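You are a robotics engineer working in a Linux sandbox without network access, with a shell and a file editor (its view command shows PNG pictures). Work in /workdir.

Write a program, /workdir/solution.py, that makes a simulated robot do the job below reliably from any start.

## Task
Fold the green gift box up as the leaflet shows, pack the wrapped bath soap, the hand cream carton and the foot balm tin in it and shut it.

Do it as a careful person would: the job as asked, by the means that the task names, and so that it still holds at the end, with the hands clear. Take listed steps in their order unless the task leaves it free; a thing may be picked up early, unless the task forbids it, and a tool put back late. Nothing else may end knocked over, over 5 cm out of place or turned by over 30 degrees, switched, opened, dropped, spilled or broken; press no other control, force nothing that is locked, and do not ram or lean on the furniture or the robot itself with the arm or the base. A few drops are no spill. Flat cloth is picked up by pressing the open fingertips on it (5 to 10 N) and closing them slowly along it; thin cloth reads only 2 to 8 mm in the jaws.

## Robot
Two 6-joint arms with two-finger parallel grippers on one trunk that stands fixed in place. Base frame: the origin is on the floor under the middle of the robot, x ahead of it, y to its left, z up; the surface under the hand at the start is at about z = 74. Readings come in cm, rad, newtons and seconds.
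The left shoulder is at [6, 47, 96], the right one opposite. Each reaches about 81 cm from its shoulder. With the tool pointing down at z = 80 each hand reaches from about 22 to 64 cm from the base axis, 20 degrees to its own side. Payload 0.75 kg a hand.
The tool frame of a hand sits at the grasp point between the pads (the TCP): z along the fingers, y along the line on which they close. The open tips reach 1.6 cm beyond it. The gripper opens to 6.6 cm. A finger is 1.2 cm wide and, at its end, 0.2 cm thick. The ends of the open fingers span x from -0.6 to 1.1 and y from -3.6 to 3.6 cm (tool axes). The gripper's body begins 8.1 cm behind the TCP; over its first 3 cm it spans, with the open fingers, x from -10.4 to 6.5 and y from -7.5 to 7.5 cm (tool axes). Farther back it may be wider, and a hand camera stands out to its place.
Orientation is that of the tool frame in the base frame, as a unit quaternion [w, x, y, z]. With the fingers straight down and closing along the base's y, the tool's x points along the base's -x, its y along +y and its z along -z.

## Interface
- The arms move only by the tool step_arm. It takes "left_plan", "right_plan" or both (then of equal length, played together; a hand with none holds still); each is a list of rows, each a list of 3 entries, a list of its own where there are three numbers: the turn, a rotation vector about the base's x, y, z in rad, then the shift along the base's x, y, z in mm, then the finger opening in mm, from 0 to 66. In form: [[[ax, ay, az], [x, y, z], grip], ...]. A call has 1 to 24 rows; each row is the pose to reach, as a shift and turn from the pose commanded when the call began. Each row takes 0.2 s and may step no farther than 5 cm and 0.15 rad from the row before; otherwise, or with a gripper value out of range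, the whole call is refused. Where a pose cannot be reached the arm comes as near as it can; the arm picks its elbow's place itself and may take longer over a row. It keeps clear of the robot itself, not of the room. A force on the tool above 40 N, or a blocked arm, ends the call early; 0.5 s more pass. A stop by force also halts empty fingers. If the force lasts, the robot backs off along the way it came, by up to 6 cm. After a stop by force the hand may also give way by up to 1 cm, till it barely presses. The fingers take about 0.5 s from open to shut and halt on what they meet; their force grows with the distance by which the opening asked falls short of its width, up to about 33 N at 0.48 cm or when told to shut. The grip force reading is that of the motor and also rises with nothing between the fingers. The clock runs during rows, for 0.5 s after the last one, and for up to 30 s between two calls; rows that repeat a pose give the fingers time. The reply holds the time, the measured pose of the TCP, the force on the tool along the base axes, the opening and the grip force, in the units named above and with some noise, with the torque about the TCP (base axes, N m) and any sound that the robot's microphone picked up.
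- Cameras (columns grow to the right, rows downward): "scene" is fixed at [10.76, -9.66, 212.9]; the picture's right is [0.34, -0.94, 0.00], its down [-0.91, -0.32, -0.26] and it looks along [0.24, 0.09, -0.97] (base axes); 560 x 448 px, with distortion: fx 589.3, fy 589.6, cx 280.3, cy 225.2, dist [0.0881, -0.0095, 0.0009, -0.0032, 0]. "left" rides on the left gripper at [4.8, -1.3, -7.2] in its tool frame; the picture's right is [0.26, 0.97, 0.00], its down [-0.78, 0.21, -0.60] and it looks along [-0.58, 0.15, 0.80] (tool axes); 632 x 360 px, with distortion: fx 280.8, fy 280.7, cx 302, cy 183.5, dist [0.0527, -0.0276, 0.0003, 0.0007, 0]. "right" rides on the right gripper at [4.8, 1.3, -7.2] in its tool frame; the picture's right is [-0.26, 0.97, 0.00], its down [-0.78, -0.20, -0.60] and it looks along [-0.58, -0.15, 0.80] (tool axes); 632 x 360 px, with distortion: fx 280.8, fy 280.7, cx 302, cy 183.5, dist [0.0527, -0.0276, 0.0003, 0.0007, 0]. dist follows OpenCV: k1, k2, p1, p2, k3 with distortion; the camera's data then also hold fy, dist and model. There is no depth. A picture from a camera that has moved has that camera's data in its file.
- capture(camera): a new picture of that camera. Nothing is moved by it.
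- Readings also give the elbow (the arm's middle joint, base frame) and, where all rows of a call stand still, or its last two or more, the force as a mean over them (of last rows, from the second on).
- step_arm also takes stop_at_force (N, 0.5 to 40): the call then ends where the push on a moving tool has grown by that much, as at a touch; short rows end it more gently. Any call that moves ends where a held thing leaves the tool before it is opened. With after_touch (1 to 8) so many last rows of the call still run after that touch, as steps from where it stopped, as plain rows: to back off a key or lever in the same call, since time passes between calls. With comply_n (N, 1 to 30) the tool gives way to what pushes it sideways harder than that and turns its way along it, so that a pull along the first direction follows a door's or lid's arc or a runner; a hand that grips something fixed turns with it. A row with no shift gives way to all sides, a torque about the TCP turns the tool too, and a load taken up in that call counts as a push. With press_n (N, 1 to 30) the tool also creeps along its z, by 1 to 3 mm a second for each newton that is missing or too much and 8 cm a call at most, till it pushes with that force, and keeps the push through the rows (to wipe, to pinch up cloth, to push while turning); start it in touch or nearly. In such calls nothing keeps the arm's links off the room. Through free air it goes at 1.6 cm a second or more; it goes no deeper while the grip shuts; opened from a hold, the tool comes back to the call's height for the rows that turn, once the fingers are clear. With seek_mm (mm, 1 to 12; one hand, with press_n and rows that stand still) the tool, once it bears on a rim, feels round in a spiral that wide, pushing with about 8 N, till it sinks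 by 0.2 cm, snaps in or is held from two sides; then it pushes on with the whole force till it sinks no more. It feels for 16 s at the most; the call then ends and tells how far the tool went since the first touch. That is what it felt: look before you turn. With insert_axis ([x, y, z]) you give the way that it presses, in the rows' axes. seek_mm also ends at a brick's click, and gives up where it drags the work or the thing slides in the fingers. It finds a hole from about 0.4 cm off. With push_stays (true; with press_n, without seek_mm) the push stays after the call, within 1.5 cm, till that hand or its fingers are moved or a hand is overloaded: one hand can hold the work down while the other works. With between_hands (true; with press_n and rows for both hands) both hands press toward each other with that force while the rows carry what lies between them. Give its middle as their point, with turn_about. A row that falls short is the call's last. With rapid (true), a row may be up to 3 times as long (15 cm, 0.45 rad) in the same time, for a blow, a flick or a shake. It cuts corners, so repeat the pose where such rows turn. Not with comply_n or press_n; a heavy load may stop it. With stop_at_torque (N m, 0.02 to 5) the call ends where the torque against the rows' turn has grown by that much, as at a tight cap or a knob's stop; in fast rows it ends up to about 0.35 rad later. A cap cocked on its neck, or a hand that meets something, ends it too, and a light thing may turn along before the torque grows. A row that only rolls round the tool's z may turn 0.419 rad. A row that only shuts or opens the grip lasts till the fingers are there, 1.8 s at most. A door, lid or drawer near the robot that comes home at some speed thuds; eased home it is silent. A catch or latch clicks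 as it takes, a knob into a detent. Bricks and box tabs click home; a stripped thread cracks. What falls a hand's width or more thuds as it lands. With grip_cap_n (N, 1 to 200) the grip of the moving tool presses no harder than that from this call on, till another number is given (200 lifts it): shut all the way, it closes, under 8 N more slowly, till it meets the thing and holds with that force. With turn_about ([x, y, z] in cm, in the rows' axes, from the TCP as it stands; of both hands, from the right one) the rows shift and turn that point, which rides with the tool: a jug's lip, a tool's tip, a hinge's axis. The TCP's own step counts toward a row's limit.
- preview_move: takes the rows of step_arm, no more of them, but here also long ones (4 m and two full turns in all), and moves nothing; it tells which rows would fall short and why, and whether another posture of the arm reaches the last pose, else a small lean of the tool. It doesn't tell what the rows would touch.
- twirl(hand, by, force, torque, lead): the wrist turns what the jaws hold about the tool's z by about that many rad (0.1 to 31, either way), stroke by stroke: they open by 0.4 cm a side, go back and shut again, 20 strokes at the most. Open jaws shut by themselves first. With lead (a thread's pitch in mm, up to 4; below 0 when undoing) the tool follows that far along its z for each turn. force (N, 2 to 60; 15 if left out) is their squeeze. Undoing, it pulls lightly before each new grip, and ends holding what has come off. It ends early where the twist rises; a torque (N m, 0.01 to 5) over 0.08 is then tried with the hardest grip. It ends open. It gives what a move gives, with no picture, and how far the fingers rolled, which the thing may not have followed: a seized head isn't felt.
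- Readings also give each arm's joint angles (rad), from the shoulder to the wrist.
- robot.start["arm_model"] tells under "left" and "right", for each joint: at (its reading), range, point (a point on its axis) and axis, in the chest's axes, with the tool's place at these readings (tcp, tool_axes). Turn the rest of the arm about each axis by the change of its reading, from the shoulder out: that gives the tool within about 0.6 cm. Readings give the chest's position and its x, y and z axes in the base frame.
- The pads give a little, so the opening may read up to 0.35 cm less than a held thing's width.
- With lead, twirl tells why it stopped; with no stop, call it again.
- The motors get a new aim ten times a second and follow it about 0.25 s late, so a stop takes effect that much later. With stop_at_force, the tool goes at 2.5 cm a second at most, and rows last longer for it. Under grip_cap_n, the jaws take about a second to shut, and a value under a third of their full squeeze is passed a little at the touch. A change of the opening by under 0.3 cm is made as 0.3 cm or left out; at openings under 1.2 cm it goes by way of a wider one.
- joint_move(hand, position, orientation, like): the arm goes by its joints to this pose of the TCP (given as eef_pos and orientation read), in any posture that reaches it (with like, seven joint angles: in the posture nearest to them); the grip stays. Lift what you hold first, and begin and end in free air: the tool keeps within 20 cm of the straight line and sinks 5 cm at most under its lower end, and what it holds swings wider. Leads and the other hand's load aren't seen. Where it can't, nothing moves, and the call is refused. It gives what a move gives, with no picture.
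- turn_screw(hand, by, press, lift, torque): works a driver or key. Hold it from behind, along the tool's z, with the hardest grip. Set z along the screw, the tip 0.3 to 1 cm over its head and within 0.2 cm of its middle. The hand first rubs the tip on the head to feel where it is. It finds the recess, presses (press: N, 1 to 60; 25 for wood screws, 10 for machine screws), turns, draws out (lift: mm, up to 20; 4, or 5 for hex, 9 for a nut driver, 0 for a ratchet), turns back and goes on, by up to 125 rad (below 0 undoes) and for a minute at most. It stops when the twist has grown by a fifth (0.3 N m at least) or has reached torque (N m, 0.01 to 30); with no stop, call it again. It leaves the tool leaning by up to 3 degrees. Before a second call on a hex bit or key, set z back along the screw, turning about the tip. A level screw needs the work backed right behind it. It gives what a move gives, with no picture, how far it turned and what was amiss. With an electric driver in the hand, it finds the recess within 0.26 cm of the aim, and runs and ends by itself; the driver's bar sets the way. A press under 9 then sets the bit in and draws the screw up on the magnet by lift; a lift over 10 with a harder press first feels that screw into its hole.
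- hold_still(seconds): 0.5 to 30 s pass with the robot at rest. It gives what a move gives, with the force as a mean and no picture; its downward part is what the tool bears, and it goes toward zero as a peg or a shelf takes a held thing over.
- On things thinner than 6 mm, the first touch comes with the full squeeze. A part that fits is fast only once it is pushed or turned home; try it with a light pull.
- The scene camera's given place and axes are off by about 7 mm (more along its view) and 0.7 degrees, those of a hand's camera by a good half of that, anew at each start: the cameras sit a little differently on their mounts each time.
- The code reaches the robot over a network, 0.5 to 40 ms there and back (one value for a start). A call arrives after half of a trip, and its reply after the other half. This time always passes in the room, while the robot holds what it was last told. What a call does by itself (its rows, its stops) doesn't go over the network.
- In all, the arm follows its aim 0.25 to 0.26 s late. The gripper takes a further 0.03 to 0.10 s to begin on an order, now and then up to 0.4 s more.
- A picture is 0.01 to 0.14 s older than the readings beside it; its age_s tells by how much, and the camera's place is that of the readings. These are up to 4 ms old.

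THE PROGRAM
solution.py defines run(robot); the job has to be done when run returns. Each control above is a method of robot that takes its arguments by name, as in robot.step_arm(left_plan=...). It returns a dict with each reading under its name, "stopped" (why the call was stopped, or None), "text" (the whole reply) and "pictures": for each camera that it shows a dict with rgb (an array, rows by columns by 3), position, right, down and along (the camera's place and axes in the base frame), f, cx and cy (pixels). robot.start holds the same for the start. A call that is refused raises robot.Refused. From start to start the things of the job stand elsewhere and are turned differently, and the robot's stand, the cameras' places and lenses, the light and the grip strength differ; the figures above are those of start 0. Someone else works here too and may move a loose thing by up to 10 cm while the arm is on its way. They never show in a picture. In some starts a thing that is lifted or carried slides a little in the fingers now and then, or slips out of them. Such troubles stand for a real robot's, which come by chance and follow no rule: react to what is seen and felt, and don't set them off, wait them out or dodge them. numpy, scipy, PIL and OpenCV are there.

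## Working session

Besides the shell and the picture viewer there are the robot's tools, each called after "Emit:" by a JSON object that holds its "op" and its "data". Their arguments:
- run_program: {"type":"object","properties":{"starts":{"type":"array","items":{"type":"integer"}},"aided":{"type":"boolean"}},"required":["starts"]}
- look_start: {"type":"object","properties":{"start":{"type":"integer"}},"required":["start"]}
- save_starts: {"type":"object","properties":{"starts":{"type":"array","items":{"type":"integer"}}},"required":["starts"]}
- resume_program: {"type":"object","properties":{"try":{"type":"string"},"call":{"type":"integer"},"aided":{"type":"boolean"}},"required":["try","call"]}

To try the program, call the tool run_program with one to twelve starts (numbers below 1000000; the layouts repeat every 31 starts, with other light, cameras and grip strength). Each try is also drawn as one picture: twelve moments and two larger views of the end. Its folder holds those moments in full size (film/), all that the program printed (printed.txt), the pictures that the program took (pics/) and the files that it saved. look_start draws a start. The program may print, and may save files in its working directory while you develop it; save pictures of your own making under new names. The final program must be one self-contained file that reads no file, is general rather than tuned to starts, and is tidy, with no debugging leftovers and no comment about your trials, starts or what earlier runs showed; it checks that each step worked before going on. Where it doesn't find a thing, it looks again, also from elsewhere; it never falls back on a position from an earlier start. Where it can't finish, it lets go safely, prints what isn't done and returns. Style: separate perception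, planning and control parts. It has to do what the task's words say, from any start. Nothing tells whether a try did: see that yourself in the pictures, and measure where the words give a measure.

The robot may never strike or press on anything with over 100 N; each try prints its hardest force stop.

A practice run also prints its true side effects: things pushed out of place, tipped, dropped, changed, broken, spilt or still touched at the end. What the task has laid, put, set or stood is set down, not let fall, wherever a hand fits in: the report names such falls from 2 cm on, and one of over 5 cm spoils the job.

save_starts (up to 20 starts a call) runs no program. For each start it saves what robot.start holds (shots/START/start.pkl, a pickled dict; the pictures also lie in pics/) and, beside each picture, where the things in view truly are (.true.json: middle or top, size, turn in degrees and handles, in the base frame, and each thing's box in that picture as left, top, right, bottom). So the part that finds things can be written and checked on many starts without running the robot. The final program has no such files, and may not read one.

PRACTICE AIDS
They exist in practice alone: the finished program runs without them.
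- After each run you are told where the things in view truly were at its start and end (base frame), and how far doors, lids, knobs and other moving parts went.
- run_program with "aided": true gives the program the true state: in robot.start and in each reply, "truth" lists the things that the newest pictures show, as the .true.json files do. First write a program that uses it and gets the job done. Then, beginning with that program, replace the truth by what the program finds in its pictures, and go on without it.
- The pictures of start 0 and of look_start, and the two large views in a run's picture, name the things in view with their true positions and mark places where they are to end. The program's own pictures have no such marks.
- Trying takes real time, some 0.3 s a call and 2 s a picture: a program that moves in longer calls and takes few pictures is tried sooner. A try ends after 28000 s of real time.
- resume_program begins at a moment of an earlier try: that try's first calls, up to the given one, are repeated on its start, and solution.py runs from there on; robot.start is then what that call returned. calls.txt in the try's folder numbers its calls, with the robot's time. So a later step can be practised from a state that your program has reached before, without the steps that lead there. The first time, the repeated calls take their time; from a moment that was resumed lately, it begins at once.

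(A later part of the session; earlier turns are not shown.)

Emit:
{"op": "run_program", "data": {"starts": [310,311,312,313,317,318,320,335], "aided": true}}

```text
start 310: the program ran to its end; ended at 1534 s after 897 calls; force stops 3, the hardest at 40 N; side effects: gb box left dust is still touched; picture: runs/099_start310/film.png
truly, at the start (base frame, cm): green gift box middle [40.7, 4.2, 74.1], turned 21.0 degrees; wrapped bath soap middle [64.0, -24.0, 75.1], turned 92.0 degrees; green gift box inside top [40.6, 4.4, 74.3], turned 21.0 degrees; hand cream carton middle [50.7, -21.6, 75.1], turned 21.0 degrees; foot balm tin middle [45.2, -30.0, 75.1], turned -66.0 degrees; green gift box back wall middle [36.6, 14.8, 74.1], turned to -0.0 degrees (shut 90.0, open 0.0); green gift box left side middle [29.2, -0.2, 74.1], turned to 0.0 degrees (shut 90.0, open 0.0); green gift box left back ear middle [25.2, 10.3, 74.1], turned to 0.0 degrees (shut 90.0, open 0.0); green gift box front wall middle [44.8, -6.3, 74.1], turned to -0.0 degrees (shut 90.0, open 0.0); green gift box left front ear middle [33.3, -10.7, 74.1], turned to -0.0 degrees (shut 90.0, open 0.0); green gift box right side middle [52.2, 8.7, 74.1], turned to 0.0 degrees (shut 90.0, open 0.0); green gift box lid middle [32.7, 24.9, 74.1], turned to -0.0 degrees (shut 90.0, open 0.0); green gift box right back ear middle [48.1, 19.2, 74.1], turned to 0.0 degrees (shut 90.0, open 0.0); green gift box left lid wing middle [22.1, 21.1, 74.1], turned to 0.0 degrees (shut 90.0, open 0.0); green gift box wall top middle [45.8, -9.1, 74.1], turned to -0.0 degrees (shut 90.0, open 0.0); green gift box inner wall middle [46.9, -11.9, 74.1], turned to -0.0 degrees (shut 90.0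, open 0.0)
truly, at the end (base frame, cm): green gift box middle [40.0, 0.0, 74.1], turned -1.0 degrees; green gift box lid flap middle [39.9, -5.1, 90.9], turned to 0.7 degrees (shut 90.0, open 0.0); green gift box left lid wing middle [30.7, 1.6, 83.1], turned to 88.0 degrees (shut 90.0, open 0.0); green gift box lid middle [40.0, 3.0, 84.5], turned to 59.4 degrees (shut 90.0, open 0.0); green gift box left side middle [30.3, 0.2, 76.8], turned to 89.3 degrees (shut 90.0, open 0.0); green gift box wall top middle [39.8, -8.3, 79.5], turned to 84.0 degrees (shut 90.0, open 0.0); green gift box left front ear middle [33.1, -8.2, 76.8], turned to 89.6 degrees (shut 90.0, open 0.0); green gift box left back ear middle [33.4, 8.5, 76.8], turned to 89.1 degrees (shut 90.0, open 0.0); green gift box inner wall middle [39.8, -8.0, 76.9], turned to 95.2 degrees (shut 90.0, open 0.0); green gift box front wall middle [39.8, -8.7, 76.8], turned to 89.5 degrees (shut 90.0, open 0.0); green gift box right lid wing middle [49.3, 1.3, 83.1], turned to 88.0 degrees (shut 90.0, open 0.0); green gift box back wall middle [40.2, 9.0, 76.8], turned to 82.1 degrees (shut 90.0, open 0.0); green gift box right side middle [49.7, -0.2, 76.8], turned to 89.3 degrees (shut 90.0, open 0.0)
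truly, parts that move: green gift box back wall turns from 90 (shut) to 0 (open) degrees: -0 at the start, -1.6 to 90.5 on the way, 82.1 at the end; green gift box left side turns from 90 (shut) to 0 (open) degrees: 0 at the start, 0 to 142.9 on the way, 89.3 at the end; green gift box left back ear turns from 90 (shut) to 0 (open) degrees: 0 at the start, -19.7 to 159 on the way, 89.1 at the end; green gift box front wall turns from 90 (shut) to 0 (open) degrees: -0 at the start, -0.1 to 91.4 on the way, 89.5 at the end; green gift box left front ear turns from 90 (shut) to 0 (open) degrees: -0 at the start, -19.7 to 160 on the way, 89.6 at the end; green gift box right side turns from 90 (shut) to 0 (open) degrees: 0 at the start, 0 to 142.9 on the way, 89.3 at the end; green gift box lid turns from 90 (shut) to 0 (open) degrees: -0 at the start, -1.1 to 92.5 on the way, 59.4 at the end; green gift box right back ear turns from 90 (shut) to 0 (open) degrees: 0 at the start, -19.9 to 160.5 on the way, 89.1 at the end
2 Trying again: a move was stopped: stopped in row 11 (left hand): the force on the tool passed its limit at 40 
3 Trying again: a move was stopped: stopped in row 4 (left hand): the force on the tool passed its limit at 40 N
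8 Trying again: a move was stopped: stopped in row 2 (right hand): the force on the tool passed its limit at 40 
17 Trying again: the lid has sprung open.
17 Trying again: the lid has sprung open.
17 Trying again: the lid has sprung open.
17 Trying again: the lid has sprung open.
17 Trying again: the lid has sprung open.
17 FAILED Setback('the lid has sprung open')
#897 [802s] bw=82 fw=90 iw=95 lbe=89 lfe=90 llw=88 ls=89 l=59 rbe=89 rfe=90 rlw=88 rs=89 wt=84

start 311: the program ran to its end; ended at 1138 s after 650 calls; force stops 2, the hardest at 41 N; side effects: none; picture: runs/099_start311/film.png
truly, at the start (base frame, cm): green gift box middle [38.9, 23.2, 74.1], turned 32.0 degrees; wrapped bath soap middle [62.7, -11.3, 75.1], turned 172.0 degrees; green gift box inside top [38.8, 23.4, 74.3], turned 32.0 degrees; hand cream carton middle [31.5, -20.0, 75.1], turned 122.0 degrees; foot balm tin middle [52.0, -3.4, 75.1], turned 112.0 degrees; green gift box back wall middle [32.9, 32.8, 74.1], turned to -0.0 degrees (shut 90.0, open 0.0); green gift box left front ear middle [34.4, 7.1, 74.1], turned to -0.0 degrees (shut 90.0, open 0.0); green gift box right side middle [49.3, 29.7, 74.1], turned to 0.0 degrees (shut 90.0, open 0.0); green gift box left side middle [28.4, 16.7, 74.1], turned to 0.0 degrees (shut 90.0, open 0.0); green gift box front wall middle [44.9, 13.6, 74.1], turned to -0.0 degrees (shut 90.0, open 0.0); green gift box right back ear middle [43.4, 39.3, 74.1], turned to 0.0 degrees (shut 90.0, open 0.0); green gift box left back ear middle [22.5, 26.2, 74.1], turned to 0.0 degrees (shut 90.0, open 0.0); green gift box wall top middle [46.5, 11.1, 74.1], turned to -0.0 degrees (shut 90.0, open 0.0); green gift box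 right front ear middle [55.3, 20.2, 74.1], turned to -0.0 degrees (shut 90.0, open 0.0); green gift box inner wall middle [48.0, 8.6, 74.1], turned to -0.0 degrees (shut 90.0, open 0.0); green gift box lid middle [27.2, 42.0, 74.1], turned to -0.0 degrees (shut 90.0, open 0.0)
truly, at the end (base frame, cm): green gift box middle [36.0, 1.6, 74.1], turned -6.0 degrees; wrapped bath soap middle [62.7, -11.3, 75.1], turned 172.0 degrees; green gift box inside top [36.1, 1.8, 74.3], turned -6.0 degrees; hand cream carton middle [32.5, 1.8, 75.4], turned -97.0 degrees; foot balm tin middle [52.6, -20.1, 75.1], turned -92.0 degrees; green gift box wall top middle [35.1, -6.7, 79.5], turned to 84.5 degrees (shut 90.0, open 0.0); green gift box left side middle [26.4, 2.7, 76.8], turned to 88.9 degrees (shut 90.0, open 0.0); green gift box inner wall middle [35.2, -6.3, 76.9], turned to 94.7 degrees (shut 90.0, open 0.0); green gift box front wall middle [35.1, -7.0, 76.8], turned to 89.5 degrees (shut 90.0, open 0.0); green gift box left back ear middle [30.2, 10.7, 76.9], turned to 87.8 degrees (shut 90.0, open 0.0); green gift box right front ear middle [41.9, -7.4, 76.9], turned to 89.6 degrees (shut 90.0, open 0.0); green gift box right side middle [45.7, 0.6, 76.8], turned to 88.9 degrees (shut 90.0, open 0.0); green gift box right back ear middle [43.7, 9.2, 76.9], turned to 88.1 degrees (shut 90.0, open 0.0); green gift box back wall middle [37.2, 12.7, 75.2], turned to 22.8 degrees (shut 90.0, open 0.0); green gift box lid flap middle [39.1, 30.0, 84.5], turned to 69.9 degrees (shut 90.0, open 0.0); green gift box left lid wing middle [29.2, 23.1, 81.3], turned to 90.6 degrees (shut 90.0, open 0.0)
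truly, parts that move: green gift box back wall turns from 90 (shut) to 0 (open) degrees: -0 at the start, -1.5 to 64.1 on the way, 22.8 at the end; green gift box left front ear turns from 90 (shut) to 0 (open) degrees: -0 at the start, -19.5 to 160.7 on the way, 89.6 at the end; green gift box right side turns from 90 (shut) to 0 (open) degrees: 0 at the start, 0 to 146.6 on the way, 88.9 at the end; green gift box left side turns from 90 (shut) to 0 (open) degrees: 0 at the start, 0 to 143.2 on the way, 88.9 at the end; green gift box front wall turns from 90 (shut) to 0 (open) degrees: -0 at the start, -0.1 to 92.4 on the way, 89.5 at the end; green gift box right back ear turns from 90 (shut) to 0 (open) degrees: 0 at the start, -29.5 to 160.1 on the way, 88.1 at the end; green gift box left back ear turns from 90 (shut) to 0 (open) degrees: 0 at the start, -19.5 to 159.4 on the way, 87.8 at the end; green gift box wall top turns from 90 (shut) to 0 (open) degrees: -0 at the start, -0.1 to 85.1 on the way, 84.5 at the end
2 Trying again: a move was stopped: stopped in row 9 (left hand): the force on the tool passed its limit at 40 N
8 Trying again: a move was stopped: stopped in row 3 (right hand): the force on the tool passed its limit at 41 
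13 FAILED Trouble('the carton could not be moved')
#650 [592s] bw=23 fw=90 iw=95 lbe=88 lfe=90 llw=91 ls=89 lf=70 rbe=88 rfe=90 rlw=91 rs=89 wt=84

start 312: the program ran to its end; ended at 1166 s after 706 calls; force stops 0; side effects: none; picture: runs/099_start312/film.png
truly, at the start (base frame, cm): green gift box middle [47.3, 13.9, 74.1], turned -14.0 degrees; wrapped bath soap middle [66.0, -12.6, 75.1], turned -178.0 degrees; green gift box inside top [47.4, 14.0, 74.3], turned -14.0 degrees; hand cream carton middle [42.0, -30.0, 75.1], turned -179.0 degrees; foot balm tin middle [48.8, -15.0, 75.1], turned -153.0 degrees; green gift box left front ear middle [32.6, 6.0, 74.1], turned to -0.0 degrees (shut 90.0, open 0.0); green gift box left side middle [35.4, 16.9, 74.1], turned to 0.0 degrees (shut 90.0, open 0.0); green gift box front wall middle [44.5, 2.9, 74.1], turned to -0.0 degrees (shut 90.0, open 0.0); green gift box wall top middle [43.8, 0.0, 74.1], turned to -0.0 degrees (shut 90.0, open 0.0); green gift box inner wall middle [43.1, -2.9, 74.1], turned to -0.0 degrees (shut 90.0, open 0.0); green gift box left back ear middle [38.2, 27.8, 74.1], turned to 0.0 degrees (shut 90.0, open 0.0); green gift box back wall middle [50.1, 24.8, 74.1], turned to -0.0 degrees (shut 90.0, open 0.0); green gift box right front ear middle [56.5, -0.1, 74.1], turned to -0.0 degrees (shut 90.0, open 0.0); green gift box right side middle [59.3, 10.8, 74.1], turned to 0.0 degrees (shut 90.0, open 0.0); green gift box left lid wing middle [41.9, 38.4, 74.1], turned to 0.0 degrees (shut 90.0, open 0.0); green gift box right back ear middle [62.0, 21.7, 74.1], turned to 0.0 degrees (shut 90.0, open 0.0)
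truly, at the end (base frame, cm): green gift box middle [38.7, 1.4, 74.1], turned -12.0 degrees; wrapped bath soap middle [42.6, -38.0, 75.1], turned -134.0 degrees; green gift box inside top [38.7, 1.6, 74.3], turned -12.0 degrees; hand cream carton middle [35.3, 2.5, 75.4], turned -103.0 degrees; foot balm tin middle [42.1, 4.8, 75.4], turned 131.0 degrees; green gift box lid flap middle [44.9, 29.4, 84.2], turned to 71.4 degrees (shut 90.0, open 0.0); green gift box left lid wing middle [34.2, 23.7, 81.1], turned to 91.6 degrees (shut 90.0, open 0.0); green gift box lid middle [43.3, 22.1, 79.1], turned to -0.9 degrees (shut 90.0, open 0.0); green gift box right front ear middle [43.5, -8.2, 76.9], turned to 89.6 degrees (shut 90.0, open 0.0); green gift box wall top middle [36.9, -6.7, 79.5], turned to 80.8 degrees (shut 90.0, open 0.0); green gift box front wall middle [36.8, -7.1, 76.8], turned to 89.5 degrees (shut 90.0, open 0.0); green gift box inner wall middle [37.0, -6.4, 77.0], turned to 98.3 degrees (shut 90.0, open 0.0); green gift box right lid wing middle [52.2, 19.7, 81.1], turned to 89.8 degrees (shut 90.0, open 0.0); green gift box left back ear middle [33.9, 11.1, 76.9], turned to 88.0 degrees (shut 90.0, open 0.0); green gift box right side middle [48.1, -0.7, 76.8], turned to 89.0 degrees (shut 90.0, open 0.0); green gift box back wall middle [41.1, 12.3, 75.1], turned to 22.0 degrees (shut 90.0, open 0.0)
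truly, parts that move: green gift box left front ear turns from 90 (shut) to 0 (open) degrees: -0 at the start, -27.9 to 161.2 on the way, 89.6 at the end; green gift box left side turns from 90 (shut) to 0 (open) degrees: 0 at the start, 0 to 147.1 on the way, 88.9 at the end; green gift box front wall turns from 90 (shut) to 0 (open) degrees: -0 at the start, -0.2 to 93.9 on the way, 89.5 at the end; green gift box wall top turns from 90 (shut) to 0 (open) degrees: -0 at the start, -0.1 to 81.4 on the way, 80.8 at the end; green gift box inner wall turns from 90 (shut) to 0 (open) degrees: -0 at the start, -0.1 to 123.4 on the way, 98.3 at the end; green gift box left back ear turns from 90 (shut) to 0 (open) degrees: 0 at the start, -27.9 to 160.1 on the way, 88 at the end; green gift box back wall turns from 90 (shut) to 0 (open) degrees: -0 at the start, -0.9 to 64.4 on the way, 22 at the end; green gift box right front ear turns from 90 (shut) to 0 (open) degrees: -0 at the start, -17.3 to 158 on the way, 89.6 at the end
8 Trying again: the inner wall did not come down.
8 Trying again: the inner wall did not come down.
8 Trying again: the inner wall did not come down.
15 Trying again: a move was stopped: out of reach.
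15 FAILED Trouble('the soap is out of reach')
#706 [613s] bw=22 fw=90 iw=98 lbe=88 lfe=90 llw=92 ls=89 lf=71 rbe=90 rfe=90 rlw=90 rs=89 wt=81

start 313: the program ran to its end; ended at 1181 s after 680 calls; force stops 2, the hardest at 45 N; side effects: none; picture: runs/099_start313/film.png
truly, at the start (base frame, cm): green gift box middle [50.2, 25.0, 74.1], turned 18.0 degrees; wrapped bath soap middle [47.2, -24.5, 75.1], turned -108.0 degrees; green gift box inside top [50.1, 25.1, 74.3], turned 18.0 degrees; hand cream carton middle [37.0, -9.6, 75.1], turned -70.0 degrees; foot balm tin middle [55.0, -13.0, 75.1], turned 26.0 degrees; green gift box left side middle [38.5, 21.2, 74.1], turned to 0.0 degrees (shut 90.0, open 0.0); green gift box left front ear middle [42.0, 10.5, 74.1], turned to -0.0 degrees (shut 90.0, open 0.0); green gift box left back ear middle [35.0, 31.9, 74.1], turned to 0.0 degrees (shut 90.0, open 0.0); green gift box front wall middle [53.7, 14.2, 74.1], turned to -0.0 degrees (shut 90.0, open 0.0); green gift box wall top middle [54.6, 11.4, 74.1], turned to -0.0 degrees (shut 90.0, open 0.0); green gift box back wall middle [46.7, 35.7, 74.1], turned to -0.0 degrees (shut 90.0, open 0.0); green gift box inner wall middle [55.5, 8.6, 74.1], turned to -0.0 degrees (shut 90.0, open 0.0); green gift box left lid wing middle [32.5, 42.9, 74.1], turned to 0.0 degrees (shut 90.0, open 0.0); green gift box right side middle [61.9, 28.8, 74.1], turned to 0.0 degrees (shut 90.0, open 0.0); green gift box lid middle [43.3, 46.0, 74.1], turned to 0.0 degrees (shut 90.0, open 0.0); green gift box right front ear middle [65.4, 18.1, 74.1], turned to -0.0 degrees (shut 90.0, open 0.0)
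truly, at the end (base frame, cm): green gift box middle [36.8, 1.4, 74.1], turned -10.0 degrees; wrapped bath soap middle [38.6, -2.2, 75.4], turned -101.0 degrees; foot balm tin middle [40.1, 5.8, 75.4], turned 73.0 degrees; green gift box back wall middle [38.4, 10.0, 76.8], turned to 87.8 degrees (shut 90.0, open 0.0); green gift box wall top middle [35.3, -6.9, 79.5], turned to 84.0 degrees (shut 90.0, open 0.0); green gift box front wall middle [35.3, -7.2, 76.8], turned to 89.5 degrees (shut 90.0, open 0.0); green gift box right front ear middle [41.9, -8.1, 76.8], turned to 89.6 degrees (shut 90.0, open 0.0); green gift box inner wall middle [35.4, -6.5, 76.9], turned to 95.1 degrees (shut 90.0, open 0.0); green gift box lid flap middle [35.5, -6.0, 76.6], turned to 85.2 degrees (shut 90.0, open 0.0); green gift box right back ear middle [45.0, 8.3, 76.8], turned to 89.7 degrees (shut 90.0, open 0.0)
truly, parts that move: green gift box left side turns from 90 (shut) to 0 (open) degrees: 0 at the start, 0 to 143.9 on the way, 89.7 at the end; green gift box left front ear turns from 90 (shut) to 0 (open) degrees: -0 at the start, -23.3 to 161.1 on the way, 89.6 at the end; green gift box left back ear turns from 90 (shut) to 0 (open) degrees: 0 at the start, -23.3 to 161.6 on the way, 89.7 at the end; green gift box front wall turns from 90 (shut) to 0 (open) degrees: -0 at the start, -0.1 to 91.9 on the way, 89.5 at the end; green gift box wall top turns from 90 (shut) to 0 (open) degrees: -0 at the start, -0.1 to 84.9 on the way, 84 at the end; green gift box back wall turns from 90 (shut) to 0 (open) degrees: -0 at the start, -1 to 90.5 on the way, 87.8 at the end; green gift box inner wall turns from 90 (shut) to 0 (open) degrees: -0 at the start, -0.1 to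 119.6 on the way, 95.1 at the end; green gift box left lid wing turns from 90 (shut) to 0 (open) degrees: 0 at the start, 0 to 157 on the way, 89.1 at the end
3 Trying again: a move was stopped: stopped in row 9 (left hand): the force on the tool passed its limit at 40 N
9 Trying again: a move was stopped: stopped in row 10 (left hand): the force on the tool passed its limit at 45 
#680 [601s] bw=88 fw=90 iw=95 lbe=90 lfe=90 llw=89 ls=90 l=95 lf=85 rbe=90 rfe=90 rlw=90 rs=90 wt=84

start 317: the program ran to its end; ended at 156 s after 88 calls; force stops 0; side effects: none; picture: runs/099_start317/film.png
truly, at the start (base frame, cm): green gift box middle [27.5, 19.8, 74.1], turned 26.0 degrees; wrapped bath soap middle [26.1, -13.7, 75.1], turned 9.0 degrees; green gift box inside top [27.4, 19.9, 74.3], turned 26.0 degrees; hand cream carton middle [33.0, -6.3, 75.1], turned -1.0 degrees; foot balm tin middle [45.3, -5.0, 75.1], turned -60.0 degrees; leaflet middle [60.9, 27.7, 87.3], turned -86.0 degrees; green gift box right side middle [38.6, 25.1, 74.1], turned to 0.0 degrees (shut 90.0, open 0.0); green gift box right front ear middle [43.4, 15.0, 74.1], turned to -0.0 degrees (shut 90.0, open 0.0); green gift box right back ear middle [33.7, 35.3, 74.1], turned to 0.0 degrees (shut 90.0, open 0.0); green gift box inner wall middle [34.9, 4.2, 74.1], turned to -0.0 degrees (shut 90.0, open 0.0); green gift box wall top middle [33.7, 6.9, 74.1], turned to -0.0 degrees (shut 90.0, open 0.0); green gift box left front ear middle [21.3, 4.3, 74.1], turned to -0.0 degrees (shut 90.0, open 0.0); green gift box front wall middle [32.4, 9.6, 74.1], turned to -0.0 degrees (shut 90.0, open 0.0); green gift box back wall middle [22.6, 30.0, 74.1], turned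 to -0.0 degrees (shut 90.0, open 0.0); green gift box right lid wing middle [27.9, 44.9, 74.1], turned to 0.0 degrees (shut 90.0, open 0.0); green gift box lid middle [17.9, 39.7, 74.1], turned to 0.0 degrees (shut 90.0, open 0.0)
truly, at the end (base frame, cm): green gift box middle [27.5, 19.8, 74.1], turned 26.0 degrees; wrapped bath soap middle [26.1, -13.7, 75.1], turned 9.0 degrees; green gift box inside top [27.4, 19.9, 74.3], turned 26.0 degrees; hand cream carton middle [33.0, -6.3, 75.1], turned -1.0 degrees; foot balm tin middle [45.3, -5.0, 75.1], turned -60.0 degrees; green gift box lid middle [17.9, 39.7, 74.1], turned to 0.0 degrees (shut 90.0, open 0.0); green gift box back wall middle [22.6, 30.0, 74.1], turned to -0.0 degrees (shut 90.0, open 0.0); green gift box right lid wing middle [27.9, 44.9, 74.1], turned to 0.0 degrees (shut 90.0, open 0.0); green gift box right back ear middle [33.7, 35.3, 74.1], turned to 0.0 degrees (shut 90.0, open 0.0); green gift box left side middle [16.4, 14.5, 74.1], turned to 0.0 degrees (shut 90.0, open 0.0); green gift box right side middle [38.6, 25.1, 74.1], turned to 0.0 degrees (shut 90.0, open 0.0)
truly, parts that move: green gift box right side turns from 90 (shut) to 0 (open) degrees: 0 at the start, 0 to 0 on the way, 0 at the end; green gift box right front ear turns from 90 (shut) to 0 (open) degrees: -0 at the start, -0 to -0 on the way, -0 at the end; green gift box right back ear turns from 90 (shut) to 0 (open) degrees: 0 at the start, 0 to 0 on the way, 0 at the end; green gift box inner wall turns from 90 (shut) to 0 (open) degrees: -0 at the start, -0 to -0 on the way, -0 at the end; green gift box wall top turns from 90 (shut) to 0 (open) degrees: -0 at the start, -0 to -0 on the way, -0 at the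 end; green gift box left front ear turns from 90 (shut) to 0 (open) degrees: -0 at the start, -0 to -0 on the way, -0 at the end; green gift box front wall turns from 90 (shut) to 0 (open) degrees: -0 at the start, -0 to -0 on the way, -0 at the end; green gift box back wall turns from 90 (shut) to 0 (open) degrees: -0 at the start, -0 to -0 on the way, -0 at the end
1 Trying again: a move was stopped: out of reach.
1 Trying again: a move was stopped: out of reach.
1 Trying again: a move was stopped: out of reach.
1 Trying again: a move was stopped: out of reach.
1 Trying again: a move was stopped: out of reach.
1 FAILED Setback('a move was stopped: out of reach')
#88 [57s]

start 318: the program ran to its end; ended at 1268 s after 752 calls; force stops 0; side effects: none; picture: runs/099_start318/film.png
truly, at the start (base frame, cm): green gift box middle [31.1, 22.9, 74.1], turned 2.0 degrees; wrapped bath soap middle [57.0, -13.3, 75.1], turned 51.0 degrees; green gift box inside top [31.1, 23.1, 74.3], turned 2.0 degrees; hand cream carton middle [27.3, -12.5, 75.1], turned 58.0 degrees; foot balm tin middle [37.2, 0.1, 75.1], turned -174.0 degrees; leaflet middle [62.9, 27.7, 87.3], turned -91.0 degrees; green gift box right back ear middle [43.0, 34.6, 74.1], turned to 0.0 degrees (shut 90.0, open 0.0); green gift box right side middle [43.4, 23.3, 74.1], turned to 0.0 degrees (shut 90.0, open 0.0); green gift box right lid wing middle [41.5, 45.8, 74.1], turned to 0.0 degrees (shut 90.0, open 0.0); green gift box back wall middle [30.7, 34.2, 74.1], turned to -0.0 degrees (shut 90.0, open 0.0); green gift box inner wall middle [31.7, 5.7, 74.1], turned to -0.0 degrees (shut 90.0, open 0.0); green gift box lid middle [30.3, 45.0, 74.1], turned to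 0.0 degrees (shut 90.0, open 0.0); green gift box wall top middle [31.6, 8.6, 74.1], turned to -0.0 degrees (shut 90.0, open 0.0); green gift box right front ear middle [43.7, 12.1, 74.1], turned to -0.0 degrees (shut 90.0, open 0.0); green gift box front wall middle [31.5, 11.6, 74.1], turned to -0.0 degrees (shut 90.0, open 0.0); green gift box left front ear middle [19.2, 11.2, 74.1], turned to -0.0 degrees (shut 90.0, open 0.0)
truly, at the end (base frame, cm): green gift box middle [39.9, 3.4, 74.1], turned 20.0 degrees; wrapped bath soap middle [43.4, 1.4, 75.4], turned -71.0 degrees; foot balm tin middle [40.8, 8.3, 75.4], turned -39.0 degrees; leaflet middle [62.9, 27.7, 87.3], turned -91.0 degrees; green gift box right back ear middle [43.3, 13.6, 76.8], turned to 89.5 degrees (shut 90.0, open 0.0); green gift box back wall middle [36.8, 11.6, 76.8], turned to 87.6 degrees (shut 90.0, open 0.0); green gift box lid middle [39.6, 4.1, 79.5], turned to 91.9 degrees (shut 90.0, open 0.0); green gift box wall top middle [42.8, -4.4, 79.5], turned to 86.2 degrees (shut 90.0, open 0.0); green gift box right lid wing middle [48.4, 6.9, 77.5], turned to 90.5 degrees (shut 90.0, open 0.0)
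truly, parts that move: green gift box right back ear turns from 90 (shut) to 0 (open) degrees: 0 at the start, -31.2 to 159.9 on the way, 89.5 at the end; green gift box right side turns from 90 (shut) to 0 (open) degrees: 0 at the start, 0 to 145.3 on the way, 89.6 at the end; green gift box right lid wing turns from 90 (shut) to 0 (open) degrees: 0 at the start, 0 to 159.4 on the way, 90.5 at the end; green gift box back wall turns from 90 (shut) to 0 (open) degrees: -0 at the start, -1 to 90.6 on the way, 87.6 at the end; green gift box inner wall turns from 90 (shut) to 0 (open) degrees: -0 at the start, -0.1 to 111.9 on the way, 93 at the end; green gift box lid turns from 90 (shut) to 0 (open) degrees: 0 at the start, -1.1 to 92.2 on the way, 91.9 at the end; green gift box wall top turns from 90 (shut) to 0 (open) degrees: -0 at the start, -0.1 to 86.7 on the way, 86.2 at the end; green gift box right front ear turns from 90 (shut) to 0 (open) degrees: -0 at the start, -31.2 to 159.9 on the way, 89.6 at the end
2 Trying again: a move was stopped: stopped in row 1 (right hand): the held thing left the tool; the commanded p
#752 [649s] bw=88 fw=90 iw=93 lbe=90 lfe=90 llw=90 ls=90 l=92 lf=88 rbe=90 rfe=90 rlw=90 rs=90 wt=86

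start 320: the program ran to its end; ended at 1039 s after 605 calls; force stops 1, the hardest at 40 N; side effects: none; picture: runs/099_start320/film.png
truly, at the start (base frame, cm): green gift box middle [48.7, -2.7, 74.1], turned 17.0 degrees; wrapped bath soap middle [24.2, -23.0, 75.1], turned -16.0 degrees; green gift box inside top [48.6, -2.5, 74.3], turned 17.0 degrees; hand cream carton middle [23.7, -12.9, 75.1], turned -51.0 degrees; foot balm tin middle [36.2, -25.9, 75.1], turned -175.0 degrees; green gift box left back ear middle [33.7, 4.6, 74.2], turned to 0.0 degrees (shut 90.0, open 0.0); green gift box back wall middle [45.4, 8.2, 74.1], turned to 0.0 degrees (shut 90.0, open 0.0); green gift box left side middle [36.9, -6.2, 74.1], turned to -0.0 degrees (shut 90.0, open 0.0); green gift box left lid wing middle [31.4, 15.7, 74.2], turned to 0.0 degrees (shut 90.0, open 0.0); green gift box lid middle [42.3, 18.5, 74.1], turned to -0.0 degrees (shut 90.0, open 0.0); green gift box left front ear middle [40.1, -17.0, 74.2], turned to -0.0 degrees (shut 90.0, open 0.0); green gift box right back ear middle [57.2, 11.7, 74.1], turned to 0.0 degrees (shut 90.0, open 0.0); green gift box lid flap middle [39.4, 28.5, 74.1], turned to 0.0 degrees (shut 90.0, open 0.0); green gift box inner wall middle [53.6, -19.2, 74.1], turned to 0.0 degrees (shut 90.0, open 0.0); green gift box front wall middle [51.9, -13.5, 74.1], turned to -0.0 degrees (shut 90.0, open 0.0); green gift box right lid wing middle [53.0, 22.1, 74.1], turned to 0.0 degrees (shut 90.0, open 0.0)
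truly, at the end (base frame, cm): green gift box middle [35.2, -2.1, 74.1], turned -8.0 degrees; wrapped bath soap middle [37.6, -4.2, 76.5], turned -97.0 degrees; foot balm tin middle [38.3, 2.0, 75.4], turned -19.0 degrees; green gift box wall top middle [34.1, -10.3, 79.5], turned to 84.9 degrees (shut 90.0, open 0.0); green gift box front wall middle [34.0, -10.7, 76.8], turned to 89.5 degrees (shut 90.0, open 0.0); green gift box right front ear middle [40.8, -11.2, 76.8], turned to 89.6 degrees (shut 90.0, open 0.0); green gift box inner wall middle [34.1, -10.0, 76.9], turned to 94.3 degrees (shut 90.0, open 0.0); green gift box lid flap middle [34.2, -9.5, 76.7], turned to 85.6 degrees (shut 90.0, open 0.0); green gift box back wall middle [36.4, 6.6, 76.8], turned to 87.7 degrees (shut 90.0, open 0.0); green gift box right back ear middle [43.0, 5.3, 76.8], turned to 89.5 degrees (shut 90.0, open 0.0)
truly, parts that move: green gift box left back ear turns from 90 (shut) to 0 (open) degrees: 0 at the start, -21.6 to 158.1 on the way, 89.5 at the end; green gift box back wall turns from 90 (shut) to 0 (open) degrees: 0 at the start, -0.9 to 90.5 on the way, 87.7 at the end; green gift box left side turns from 90 (shut) to 0 (open) degrees: -0 at the start, -0 to 144 on the way, 89.7 at the end; green gift box left lid wing turns from 90 (shut) to 0 (open) degrees: 0 at the start, 0 to 161.4 on the way, 90.9 at the end; green gift box lid turns from 90 (shut) to 0 (open) degrees: -0 at the start, -0.6 to 94.5 on the way, 94.2 at the end; green gift box left front ear turns from 90 (shut) to 0 (open) degrees: -0 at the start, -21.7 to 159.6 on the way, 89.6 at the end; green gift box right back ear turns from 90 (shut) to 0 (open) degrees: 0 at the start, -28.4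 to 160.5 on the way, 89.5 at the end; green gift box lid flap turns from 90 (shut) to 0 (open) degrees: 0 at the start, 0 to 136.3 on the way, 85.6 at the end
11 Trying again: a move was stopped: stopped in row 21 (left hand): the force on the tool passed its limit at 40 
#605 [542s] bw=88 fw=90 iw=94 lbe=90 lfe=90 llw=91 ls=90 l=94 lf=86 rbe=90 rfe=90 rlw=91 rs=90 wt=85

start 335: the program ran to its end; ended at 592 s after 343 calls; force stops 0; side effects: none; picture: runs/099_start335/film.png
truly, at the start (base frame, cm): green gift box middle [34.4, 21.1, 74.1], turned 48.0 degrees; wrapped bath soap middle [43.8, -4.2, 75.1], turned -27.0 degrees; green gift box inside top [34.2, 21.3, 74.3], turned 48.0 degrees; hand cream carton middle [55.9, -20.6, 75.1], turned 92.0 degrees; foot balm tin middle [53.4, 2.3, 75.1], turned -116.0 degrees; green gift box front wall middle [42.8, 13.5, 74.1], turned to -0.0 degrees (shut 90.0, open 0.0); green gift box wall top middle [45.0, 11.5, 74.1], turned to -0.0 degrees (shut 90.0, open 0.0); green gift box right side middle [42.6, 30.3, 74.1], turned to 0.0 degrees (shut 90.0, open 0.0); green gift box left side middle [26.1, 12.0, 74.1], turned to 0.0 degrees (shut 90.0, open 0.0); green gift box left front ear middle [34.5, 4.5, 74.1], turned to -0.0 degrees (shut 90.0, open 0.0); green gift box inner wall middle [47.2, 9.6, 74.1], turned to -0.0 degrees (shut 90.0, open 0.0); green gift box right front ear middle [51.0, 22.7, 74.1], turned to -0.0 degrees (shut 90.0, open 0.0); green gift box back wall middle [26.0, 28.7, 74.1], turned to -0.0 degrees (shut 90.0, open 0.0); green gift box right back ear middle [34.3, 37.8, 74.1], turned to 0.0 degrees (shut 90.0, open 0.0); green gift box left back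 ear middle [17.8, 19.6, 74.1], turned to 0.0 degrees (shut 90.0, open 0.0); green gift box lid middle [18.0, 36.0, 74.1], turned to 0.0 degrees (shut 90.0, open 0.0)
truly, at the end (base frame, cm): green gift box middle [37.4, 4.7, 74.1], turned -1.0 degrees; wrapped bath soap middle [49.7, -21.7, 75.1], turned 1.0 degrees; green gift box inside top [37.4, 4.8, 74.3], turned -1.0 degrees; hand cream carton middle [55.9, -20.6, 75.1], turned 92.0 degrees; foot balm tin middle [61.6, -11.6, 75.1], turned -146.0 degrees; green gift box lid flap middle [37.8, 37.1, 74.2], turned to 0.0 degrees (shut 90.0, open 0.0); green gift box left lid wing middle [26.4, 27.3, 74.2], turned to 0.1 degrees (shut 90.0, open 0.0); green gift box lid middle [37.7, 26.8, 74.1], turned to -0.0 degrees (shut 90.0, open 0.0); green gift box right lid wing middle [48.9, 27.0, 74.2], turned to 0.2 degrees (shut 90.0, open 0.0); green gift box left back ear middle [30.3, 13.1, 77.3], turned to 88.7 degrees (shut 90.0, open 0.0); green gift box back wall middle [37.5, 16.0, 74.1], turned to 0.0 degrees (shut 90.0, open 0.0); leaflet middle [66.1, 36.0, 87.3], turned -53.0 degrees; green gift box right back ear middle [44.7, 13.0, 77.2], turned to 88.5 degrees (shut 90.0, open 0.0); green gift box inner wall middle [37.2, -12.6, 74.2], turned to -0.0 degrees (shut 90.0, open 0.0); green gift box wall top middle [37.3, -9.6, 74.2], turned to 0.4 degrees (shut 90.0, open 0.0); green gift box front wall middle [37.3, -6.6, 74.2], turned to 0.2 degrees (shut 90.0, open 0.0)
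truly, parts that move: green gift box front wall turns from 90 (shut) to 0 (open) degrees: -0 at the start, -0.1 to 0.6 on the way, 0.2 at the end; green gift box wall top turns from 90 (shut) to 0 (open) degrees: -0 at the start, -0.1 to 0.4 on the way, 0.4 at the end; green gift box right side turns from 90 (shut) to 0 (open) degrees: 0 at the start, 0 to 143.5 on the way, 81 at the end; green gift box left side turns from 90 (shut) to 0 (open) degrees: 0 at the start, 0 to 145.2 on the way, 79.7 at the end; green gift box left front ear turns from 90 (shut) to 0 (open) degrees: -0 at the start, -24.2 to 161.8 on the way, 89.9 at the end; green gift box inner wall turns from 90 (shut) to 0 (open) degrees: -0 at the start, -0.1 to -0 on the way, -0 at the end; green gift box right front ear turns from 90 (shut) to 0 (open) degrees: -0 at the start, -21.9 to 159.3 on the way, 88.6 at the end; green gift box back wall turns from 90 (shut) to 0 (open) degrees: -0 at the start, -0.3 to 0.5 on the way, 0 at the end
8 Trying again: no hand can get at the box there.
8 Trying again: no hand can get at the box there.
8 Trying again: no hand can get at the box there.
8 Trying again: no hand can get at the box there.
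8 Trying again: no hand can get at the box there.
8 FAILED Cramped('no hand can get at the box there')
#343 [324s] lbe=89 lfe=90 ls=80 rbe=88 rfe=89 rs=81
```

```bash
cd /workdir && ls && wc -l src/*.py && cat solution.py && cat dev/lg.sh && cat dev/wrap.py && ls runs | tail -12
```

```text
dev
pics
runs
shots
solution.py
src
start0
tmp
    94 src/a_head.py
   256 src/b_model.py
   432 src/c_see.py
   508 src/d_plan.py
   195 src/e_control.py
   291 src/f_skills.py
   403 src/g_job.py
  2179 total
import sys; sys.path.insert(0,'/workdir/dev')
from wrap import *
def run(robot): main(robot,quiet=True)
#!/bin/bash
# lg.sh RUN START from to
d=$(ls -d /workdir/runs/$(printf %03d $1)_*start$2)
awk -v a="== $3 " -v b="== ${4:-99} " 'index($0,a)==1{p=1} index($0,b)==1{p=0} p' $d/log.txt | grep -v "${5:- goods }" | sed -e 's/ trim\[[^]]*\][0-9.]*//g' -e 's/ *\[ */[/g' -e 's/  */ /g' -e 's/(the readings are.*//' -e 's/the force on the tool passed its limit/force/' | cut -c1-150
"""dev wrapper: logging, truth comparison, checkpoints"""
import sys,pickle,glob,time,traceback,re; sys.path.insert(0,'/workdir/dev')
import numpy as np, prog, model
from prog import *
np.set_printoptions(precision=1,suppress=True,linewidth=220)
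def ab(k): return ''.join(w[0] for w in k.split())
NAMES={'soap':'wrapped bath soap','carton':'hand cream carton','tin':'foot balm tin'}
class Spy:
    def __init__(s,robot): s.r=robot; s.start=robot.start; s.Refused=robot.Refused; s.n=0; s.truth={}; s.note(robot.start); s.pics=[]; s.job=None; s.verbose=False
    def note(s,r):
        for t in r.get('truth',[]) or []: s.truth[t['name'].replace('green gift box ','')]=dict(t,n=s.n)
    def __getattr__(s,tool):
        def f(**kw):
            r=getattr(s.r,tool)(**kw); s.n+=1; s.note(r)
            if tool!='capture': s.last=r
            ex=[l for l in r['text'].split('\n') if not l.startswith(('t:','left_','right_','chest','left joints','right joints','stops so')) and l.strip()]
            ex=[e for e in ex if 'held thing left' not in e]
            if ex and tool!='capture': print(f'    !{s.n}',[e[:110] for e in ex])
            if tool=='capture':
                c=kw['camera']; J=s.job
                p=dict(r['pictures'][c]); s.pics.append(dict(n=s.n,cam=c,pic=p,truth=dict(s.truth),tag='',state=pickle.dumps((J.eyes,J.room,J.hands.arms))))
            return r
        return f
    def tbox(s):
        if 'green gift box' not in s.truth: return None
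        b=model.true_box(s.truth); return Box(*b.c[:2],np.degrees(b.a),{k:v for k,v in b.ang.items() if k!='floor'})
    def angles(s): return ' '.join(f"{ab(k)}={t['now']:.0f}" for k,t in sorted(s.truth.items()) if 'now' in t and abs(t['now'])>1.5)
class Dev(Job):
    def look(self,*hands,hinges=None,drift=0.8):
        S=self.hands.robot; t0=time.process_time()
        try: return super().look(*hands,hinges=hinges,drift=drift)
        finally:
            T=S.tbox(); b=self.box; who=sys._getframe(1).f_code.co_name
            for e in S.pics[-1-len(hands):]: e['tag']=who; e['box']=b; e['hinges']=hinges; e['drift']=drift
            o=f'  #{S.n} {who} {"".join(h[0] for h in hands)} {b.pose}'
            if T: o+=f' e{b.pose-T.pose} '+' '.join(f'{ab(k)}={b.angles[k]:.0f}/{T.angles[k]:.0f}' for k in hinges or {})
            else: o+=' '+' '.join(f'{ab(k)}={b.angles[k]:.0f}' for k in hinges or {})
            for h in hands:
                a=self.hands[h]; p,R=forward(h,a.q+a.offsets); p2,R2=a.pose(); o+=f' trim{p2-p}{np.degrees(norm(to_rotvec(R2@R.T))):.1f}'
            print(o+f' w{prog.WRONG[-1]:.3f}')
    def spot_goods(self,views,names):
        m=super().spot_goods(views,names); S=self.hands.robot; o=''
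        for n in names:
            if n in m: o+=f' {n}:-'; continue
            g=self.room.goods[n]; t=S.truth.get(NAMES[n]); o+=f' {n}{g.pose}'
            if t: d=g.pose-np.r_[t['centre'][:2],t['yaw']]; d[2]=wrap(d[2],180)*(n!='tin'); o+=f"e{d} z{t['centre'][2]} t{t['tilt']}"
        if names: print(f'  #{S.n} goods'+o)
        return m
    def move_box(self,plan,poses):
        print('  move',type(plan).__name__,plan.style,poses[0],'->',poses[-1]); return super().move_box(plan,poses)
    def choose(self,plans,beside=None):
        p=super().choose(plans,beside)
        if sys._getframe(1).f_code.co_name not in('<listcomp>','make_ready'): print('  plan',type(p).__name__,p.style,round(float(self.room.rate(p)),1),round(float(apart(p.balls(),beside.balls()).min()),1) if beside else '')
        return p
    def peek(self,tag,cam='scene'):
        S=self.hands.robot; self.hands.capture(cam); S.pics[-1]['tag']=tag; T=S.tbox(); o=f'    #{S.n} {tag} '+S.angles()
        if T:
            o+=f' {T.pose}'
            for h in HANDS:
                a=self.hands[h]
                if not self.parked(h): o+=f" {h[0]}{T.to_local(a.at(TIPS))} g{a.gap:.0f}/{a.squeeze:.0f} F{np.array(S.last[h+'_wrist_force']).round().astype(int)}"
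        print(o)
ERR=[]
_bear=Hands.take_bearings
def bear(s,hand):
    a=s[hand]; e=a.pose()[0]-a.goal.p; ERR.append(e)
    if norm(e)>1.2: print('    bearings',hand,e)
    _bear(s,hand)
Hands.take_bearings=bear
prog.WRONG=[0]
_tb=prog.track_box
def tb(*a):
    r=_tb(*a); prog.WRONG.append(r[1]); return r
prog.track_box=tb
def main(robot,resume=None,stop=None,cls=Dev,hook=None,quiet=False):
    S=Spy(robot); marks={}; first=0
    if resume:
        d=sorted(glob.glob(f'/workdir/runs/{resume[0]:03d}_*'))
        d=[x for x in d if len(resume)<3 or x.endswith(f'start{resume[2]}')][0]
        marks=pickle.load(open(d+'/marks.pkl','rb')); first=resume[1]
        if first>20:
            e=[e for e in pickle.load(open(d+'/log2.pkl','rb')) if e['n']==first][0]; S.n=first; first=max(k for k,v in marks.items() if v[0]<=S.n)
            st=pickle.loads(e['state']); st[1].box=e.get('box',st[1].box); blob=pickle.dumps((*st,e['truth'],pickle.loads(marks[first][1])[4]))
        else: S.n,blob=marks[first]
        marks={k:v for k,v in marks.items() if k<=first}
        job=cls.__new__(cls); job.hands=Hands.__new__(Hands); job.hands.robot=S; job.hands.clicks=2*(first>8)
        job.eyes,job.room,job.hands.arms,truth,extra=pickle.loads(blob); job.__dict__.update(extra); S.truth={**truth,**S.truth}
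    else: job=cls(S)
    S.job=job; t0=time.time()
    for k,v in dict(loose={},packed=set()).items(): job.__dict__.setdefault(k,v)
    import builtins; P=builtins.print; logf=open('log.txt','w')
    if quiet: builtins.print=lambda *a,**k:P(*a,**{**k,'file':logf,'flush':True})
    try:
        if hook: return hook(job)
        for i,(words,step) in enumerate(list(job.steps(robot.start.get('pictures')))):
            if i<first: continue
            marks[i]=(S.n,pickle.dumps((job.eyes,job.room,job.hands.arms,S.truth,{k:v for k,v in job.__dict__.items() if k not in('eyes','room','hands')})))
            if stop is not None and i>=stop: break
            print(f'== {i} #{S.n} {words} [{time.time()-t0:.0f}s] {S.angles()}')
            job.persist(step)
            if i==1: print('  offsets',*[np.degrees(job.room.offsets[h]) for h in HANDS],'leaflet',job.room.leaflet.pose,'box e',job.box.pose-S.tbox().pose if S.tbox() else '')
        else: print('DONE',end=' ')
    except Exception as e:
        print('FAILED',repr(e)); 
        if not isinstance(e,Trouble): print(traceback.format_exc()[-1500:])
    finally:
        if ERR: print('travel err',np.percentile(norm(np.array(ERR)),[50,90,100]),np.mean(ERR,0))
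        print(f'#{S.n} [{time.time()-t0:.0f}s]',S.angles()); pickle.dump(marks,open('marks.pkl','wb'))
        for e in S.pics: e['pic']['rgb']=cv2.imencode('.png',np.asarray(e['pic']['rgb']))[1]
        pickle.dump(S.pics,open('log2.pkl','wb'))
        if quiet:
            builtins.print=P; logf.close(); L=open('log.txt').read().split('\n'); step=''
            for l in L:
                if l.startswith('=='): step=l.split()[1]
                if l.startswith(('Trying','FAILED')): print(step,l[:110])
            print(L[-2])
class Trace(Dev):
    """prints state after each go() made from the named functions"""
    who=('bend_once',); cam=None
    def install(self):
        H=self.hands; f0=H.follow; S=H.robot; me=self
        def follow(plans,**kw):
            f0(plans,**kw)
            fr=sys._getframe(1); names=[]
            while fr and len(names)<4: names.append((fr.f_code.co_name,fr.f_lineno)); fr=fr.f_back
            hit=[n for n in names[:2] if n[0] in me.who]
            if hit and 'settle' not in [n[0] for n in names] and 'travel' not in [n[0] for n in names]:
                h=list(plans)[0]; a=H[h]; H.capture(me.cam or h); S.pics[-1]['tag']=f'{hit[0][0]}:{hit[0][1]}'
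                b=me.box; np.set_printoptions(precision=2)
                print(f"      #{S.n} L{hit[0][1]} {h[0]} +{b.to_local(a.at(fingertip(1,a.gap)))} -{b.to_local(a.at(fingertip(-1,a.gap)))} g{a.gap:.0f}/{a.goal.gap:.0f}/{a.squeeze:.0f} F{np.array(S.last[h+'_wrist_force']).round().astype(int)} T{S.tbox().pose} "+' '.join(f"{ab(k)}={S.truth[k]['now']:.0f}" for k in me.show)); np.set_printoptions(precision=1)
        H.follow=follow
095_start12
096_start5
097_start5
098_start26
099_start310
099_start311
099_start312
099_start313
099_start317
099_start318
099_start320
099_start335
```

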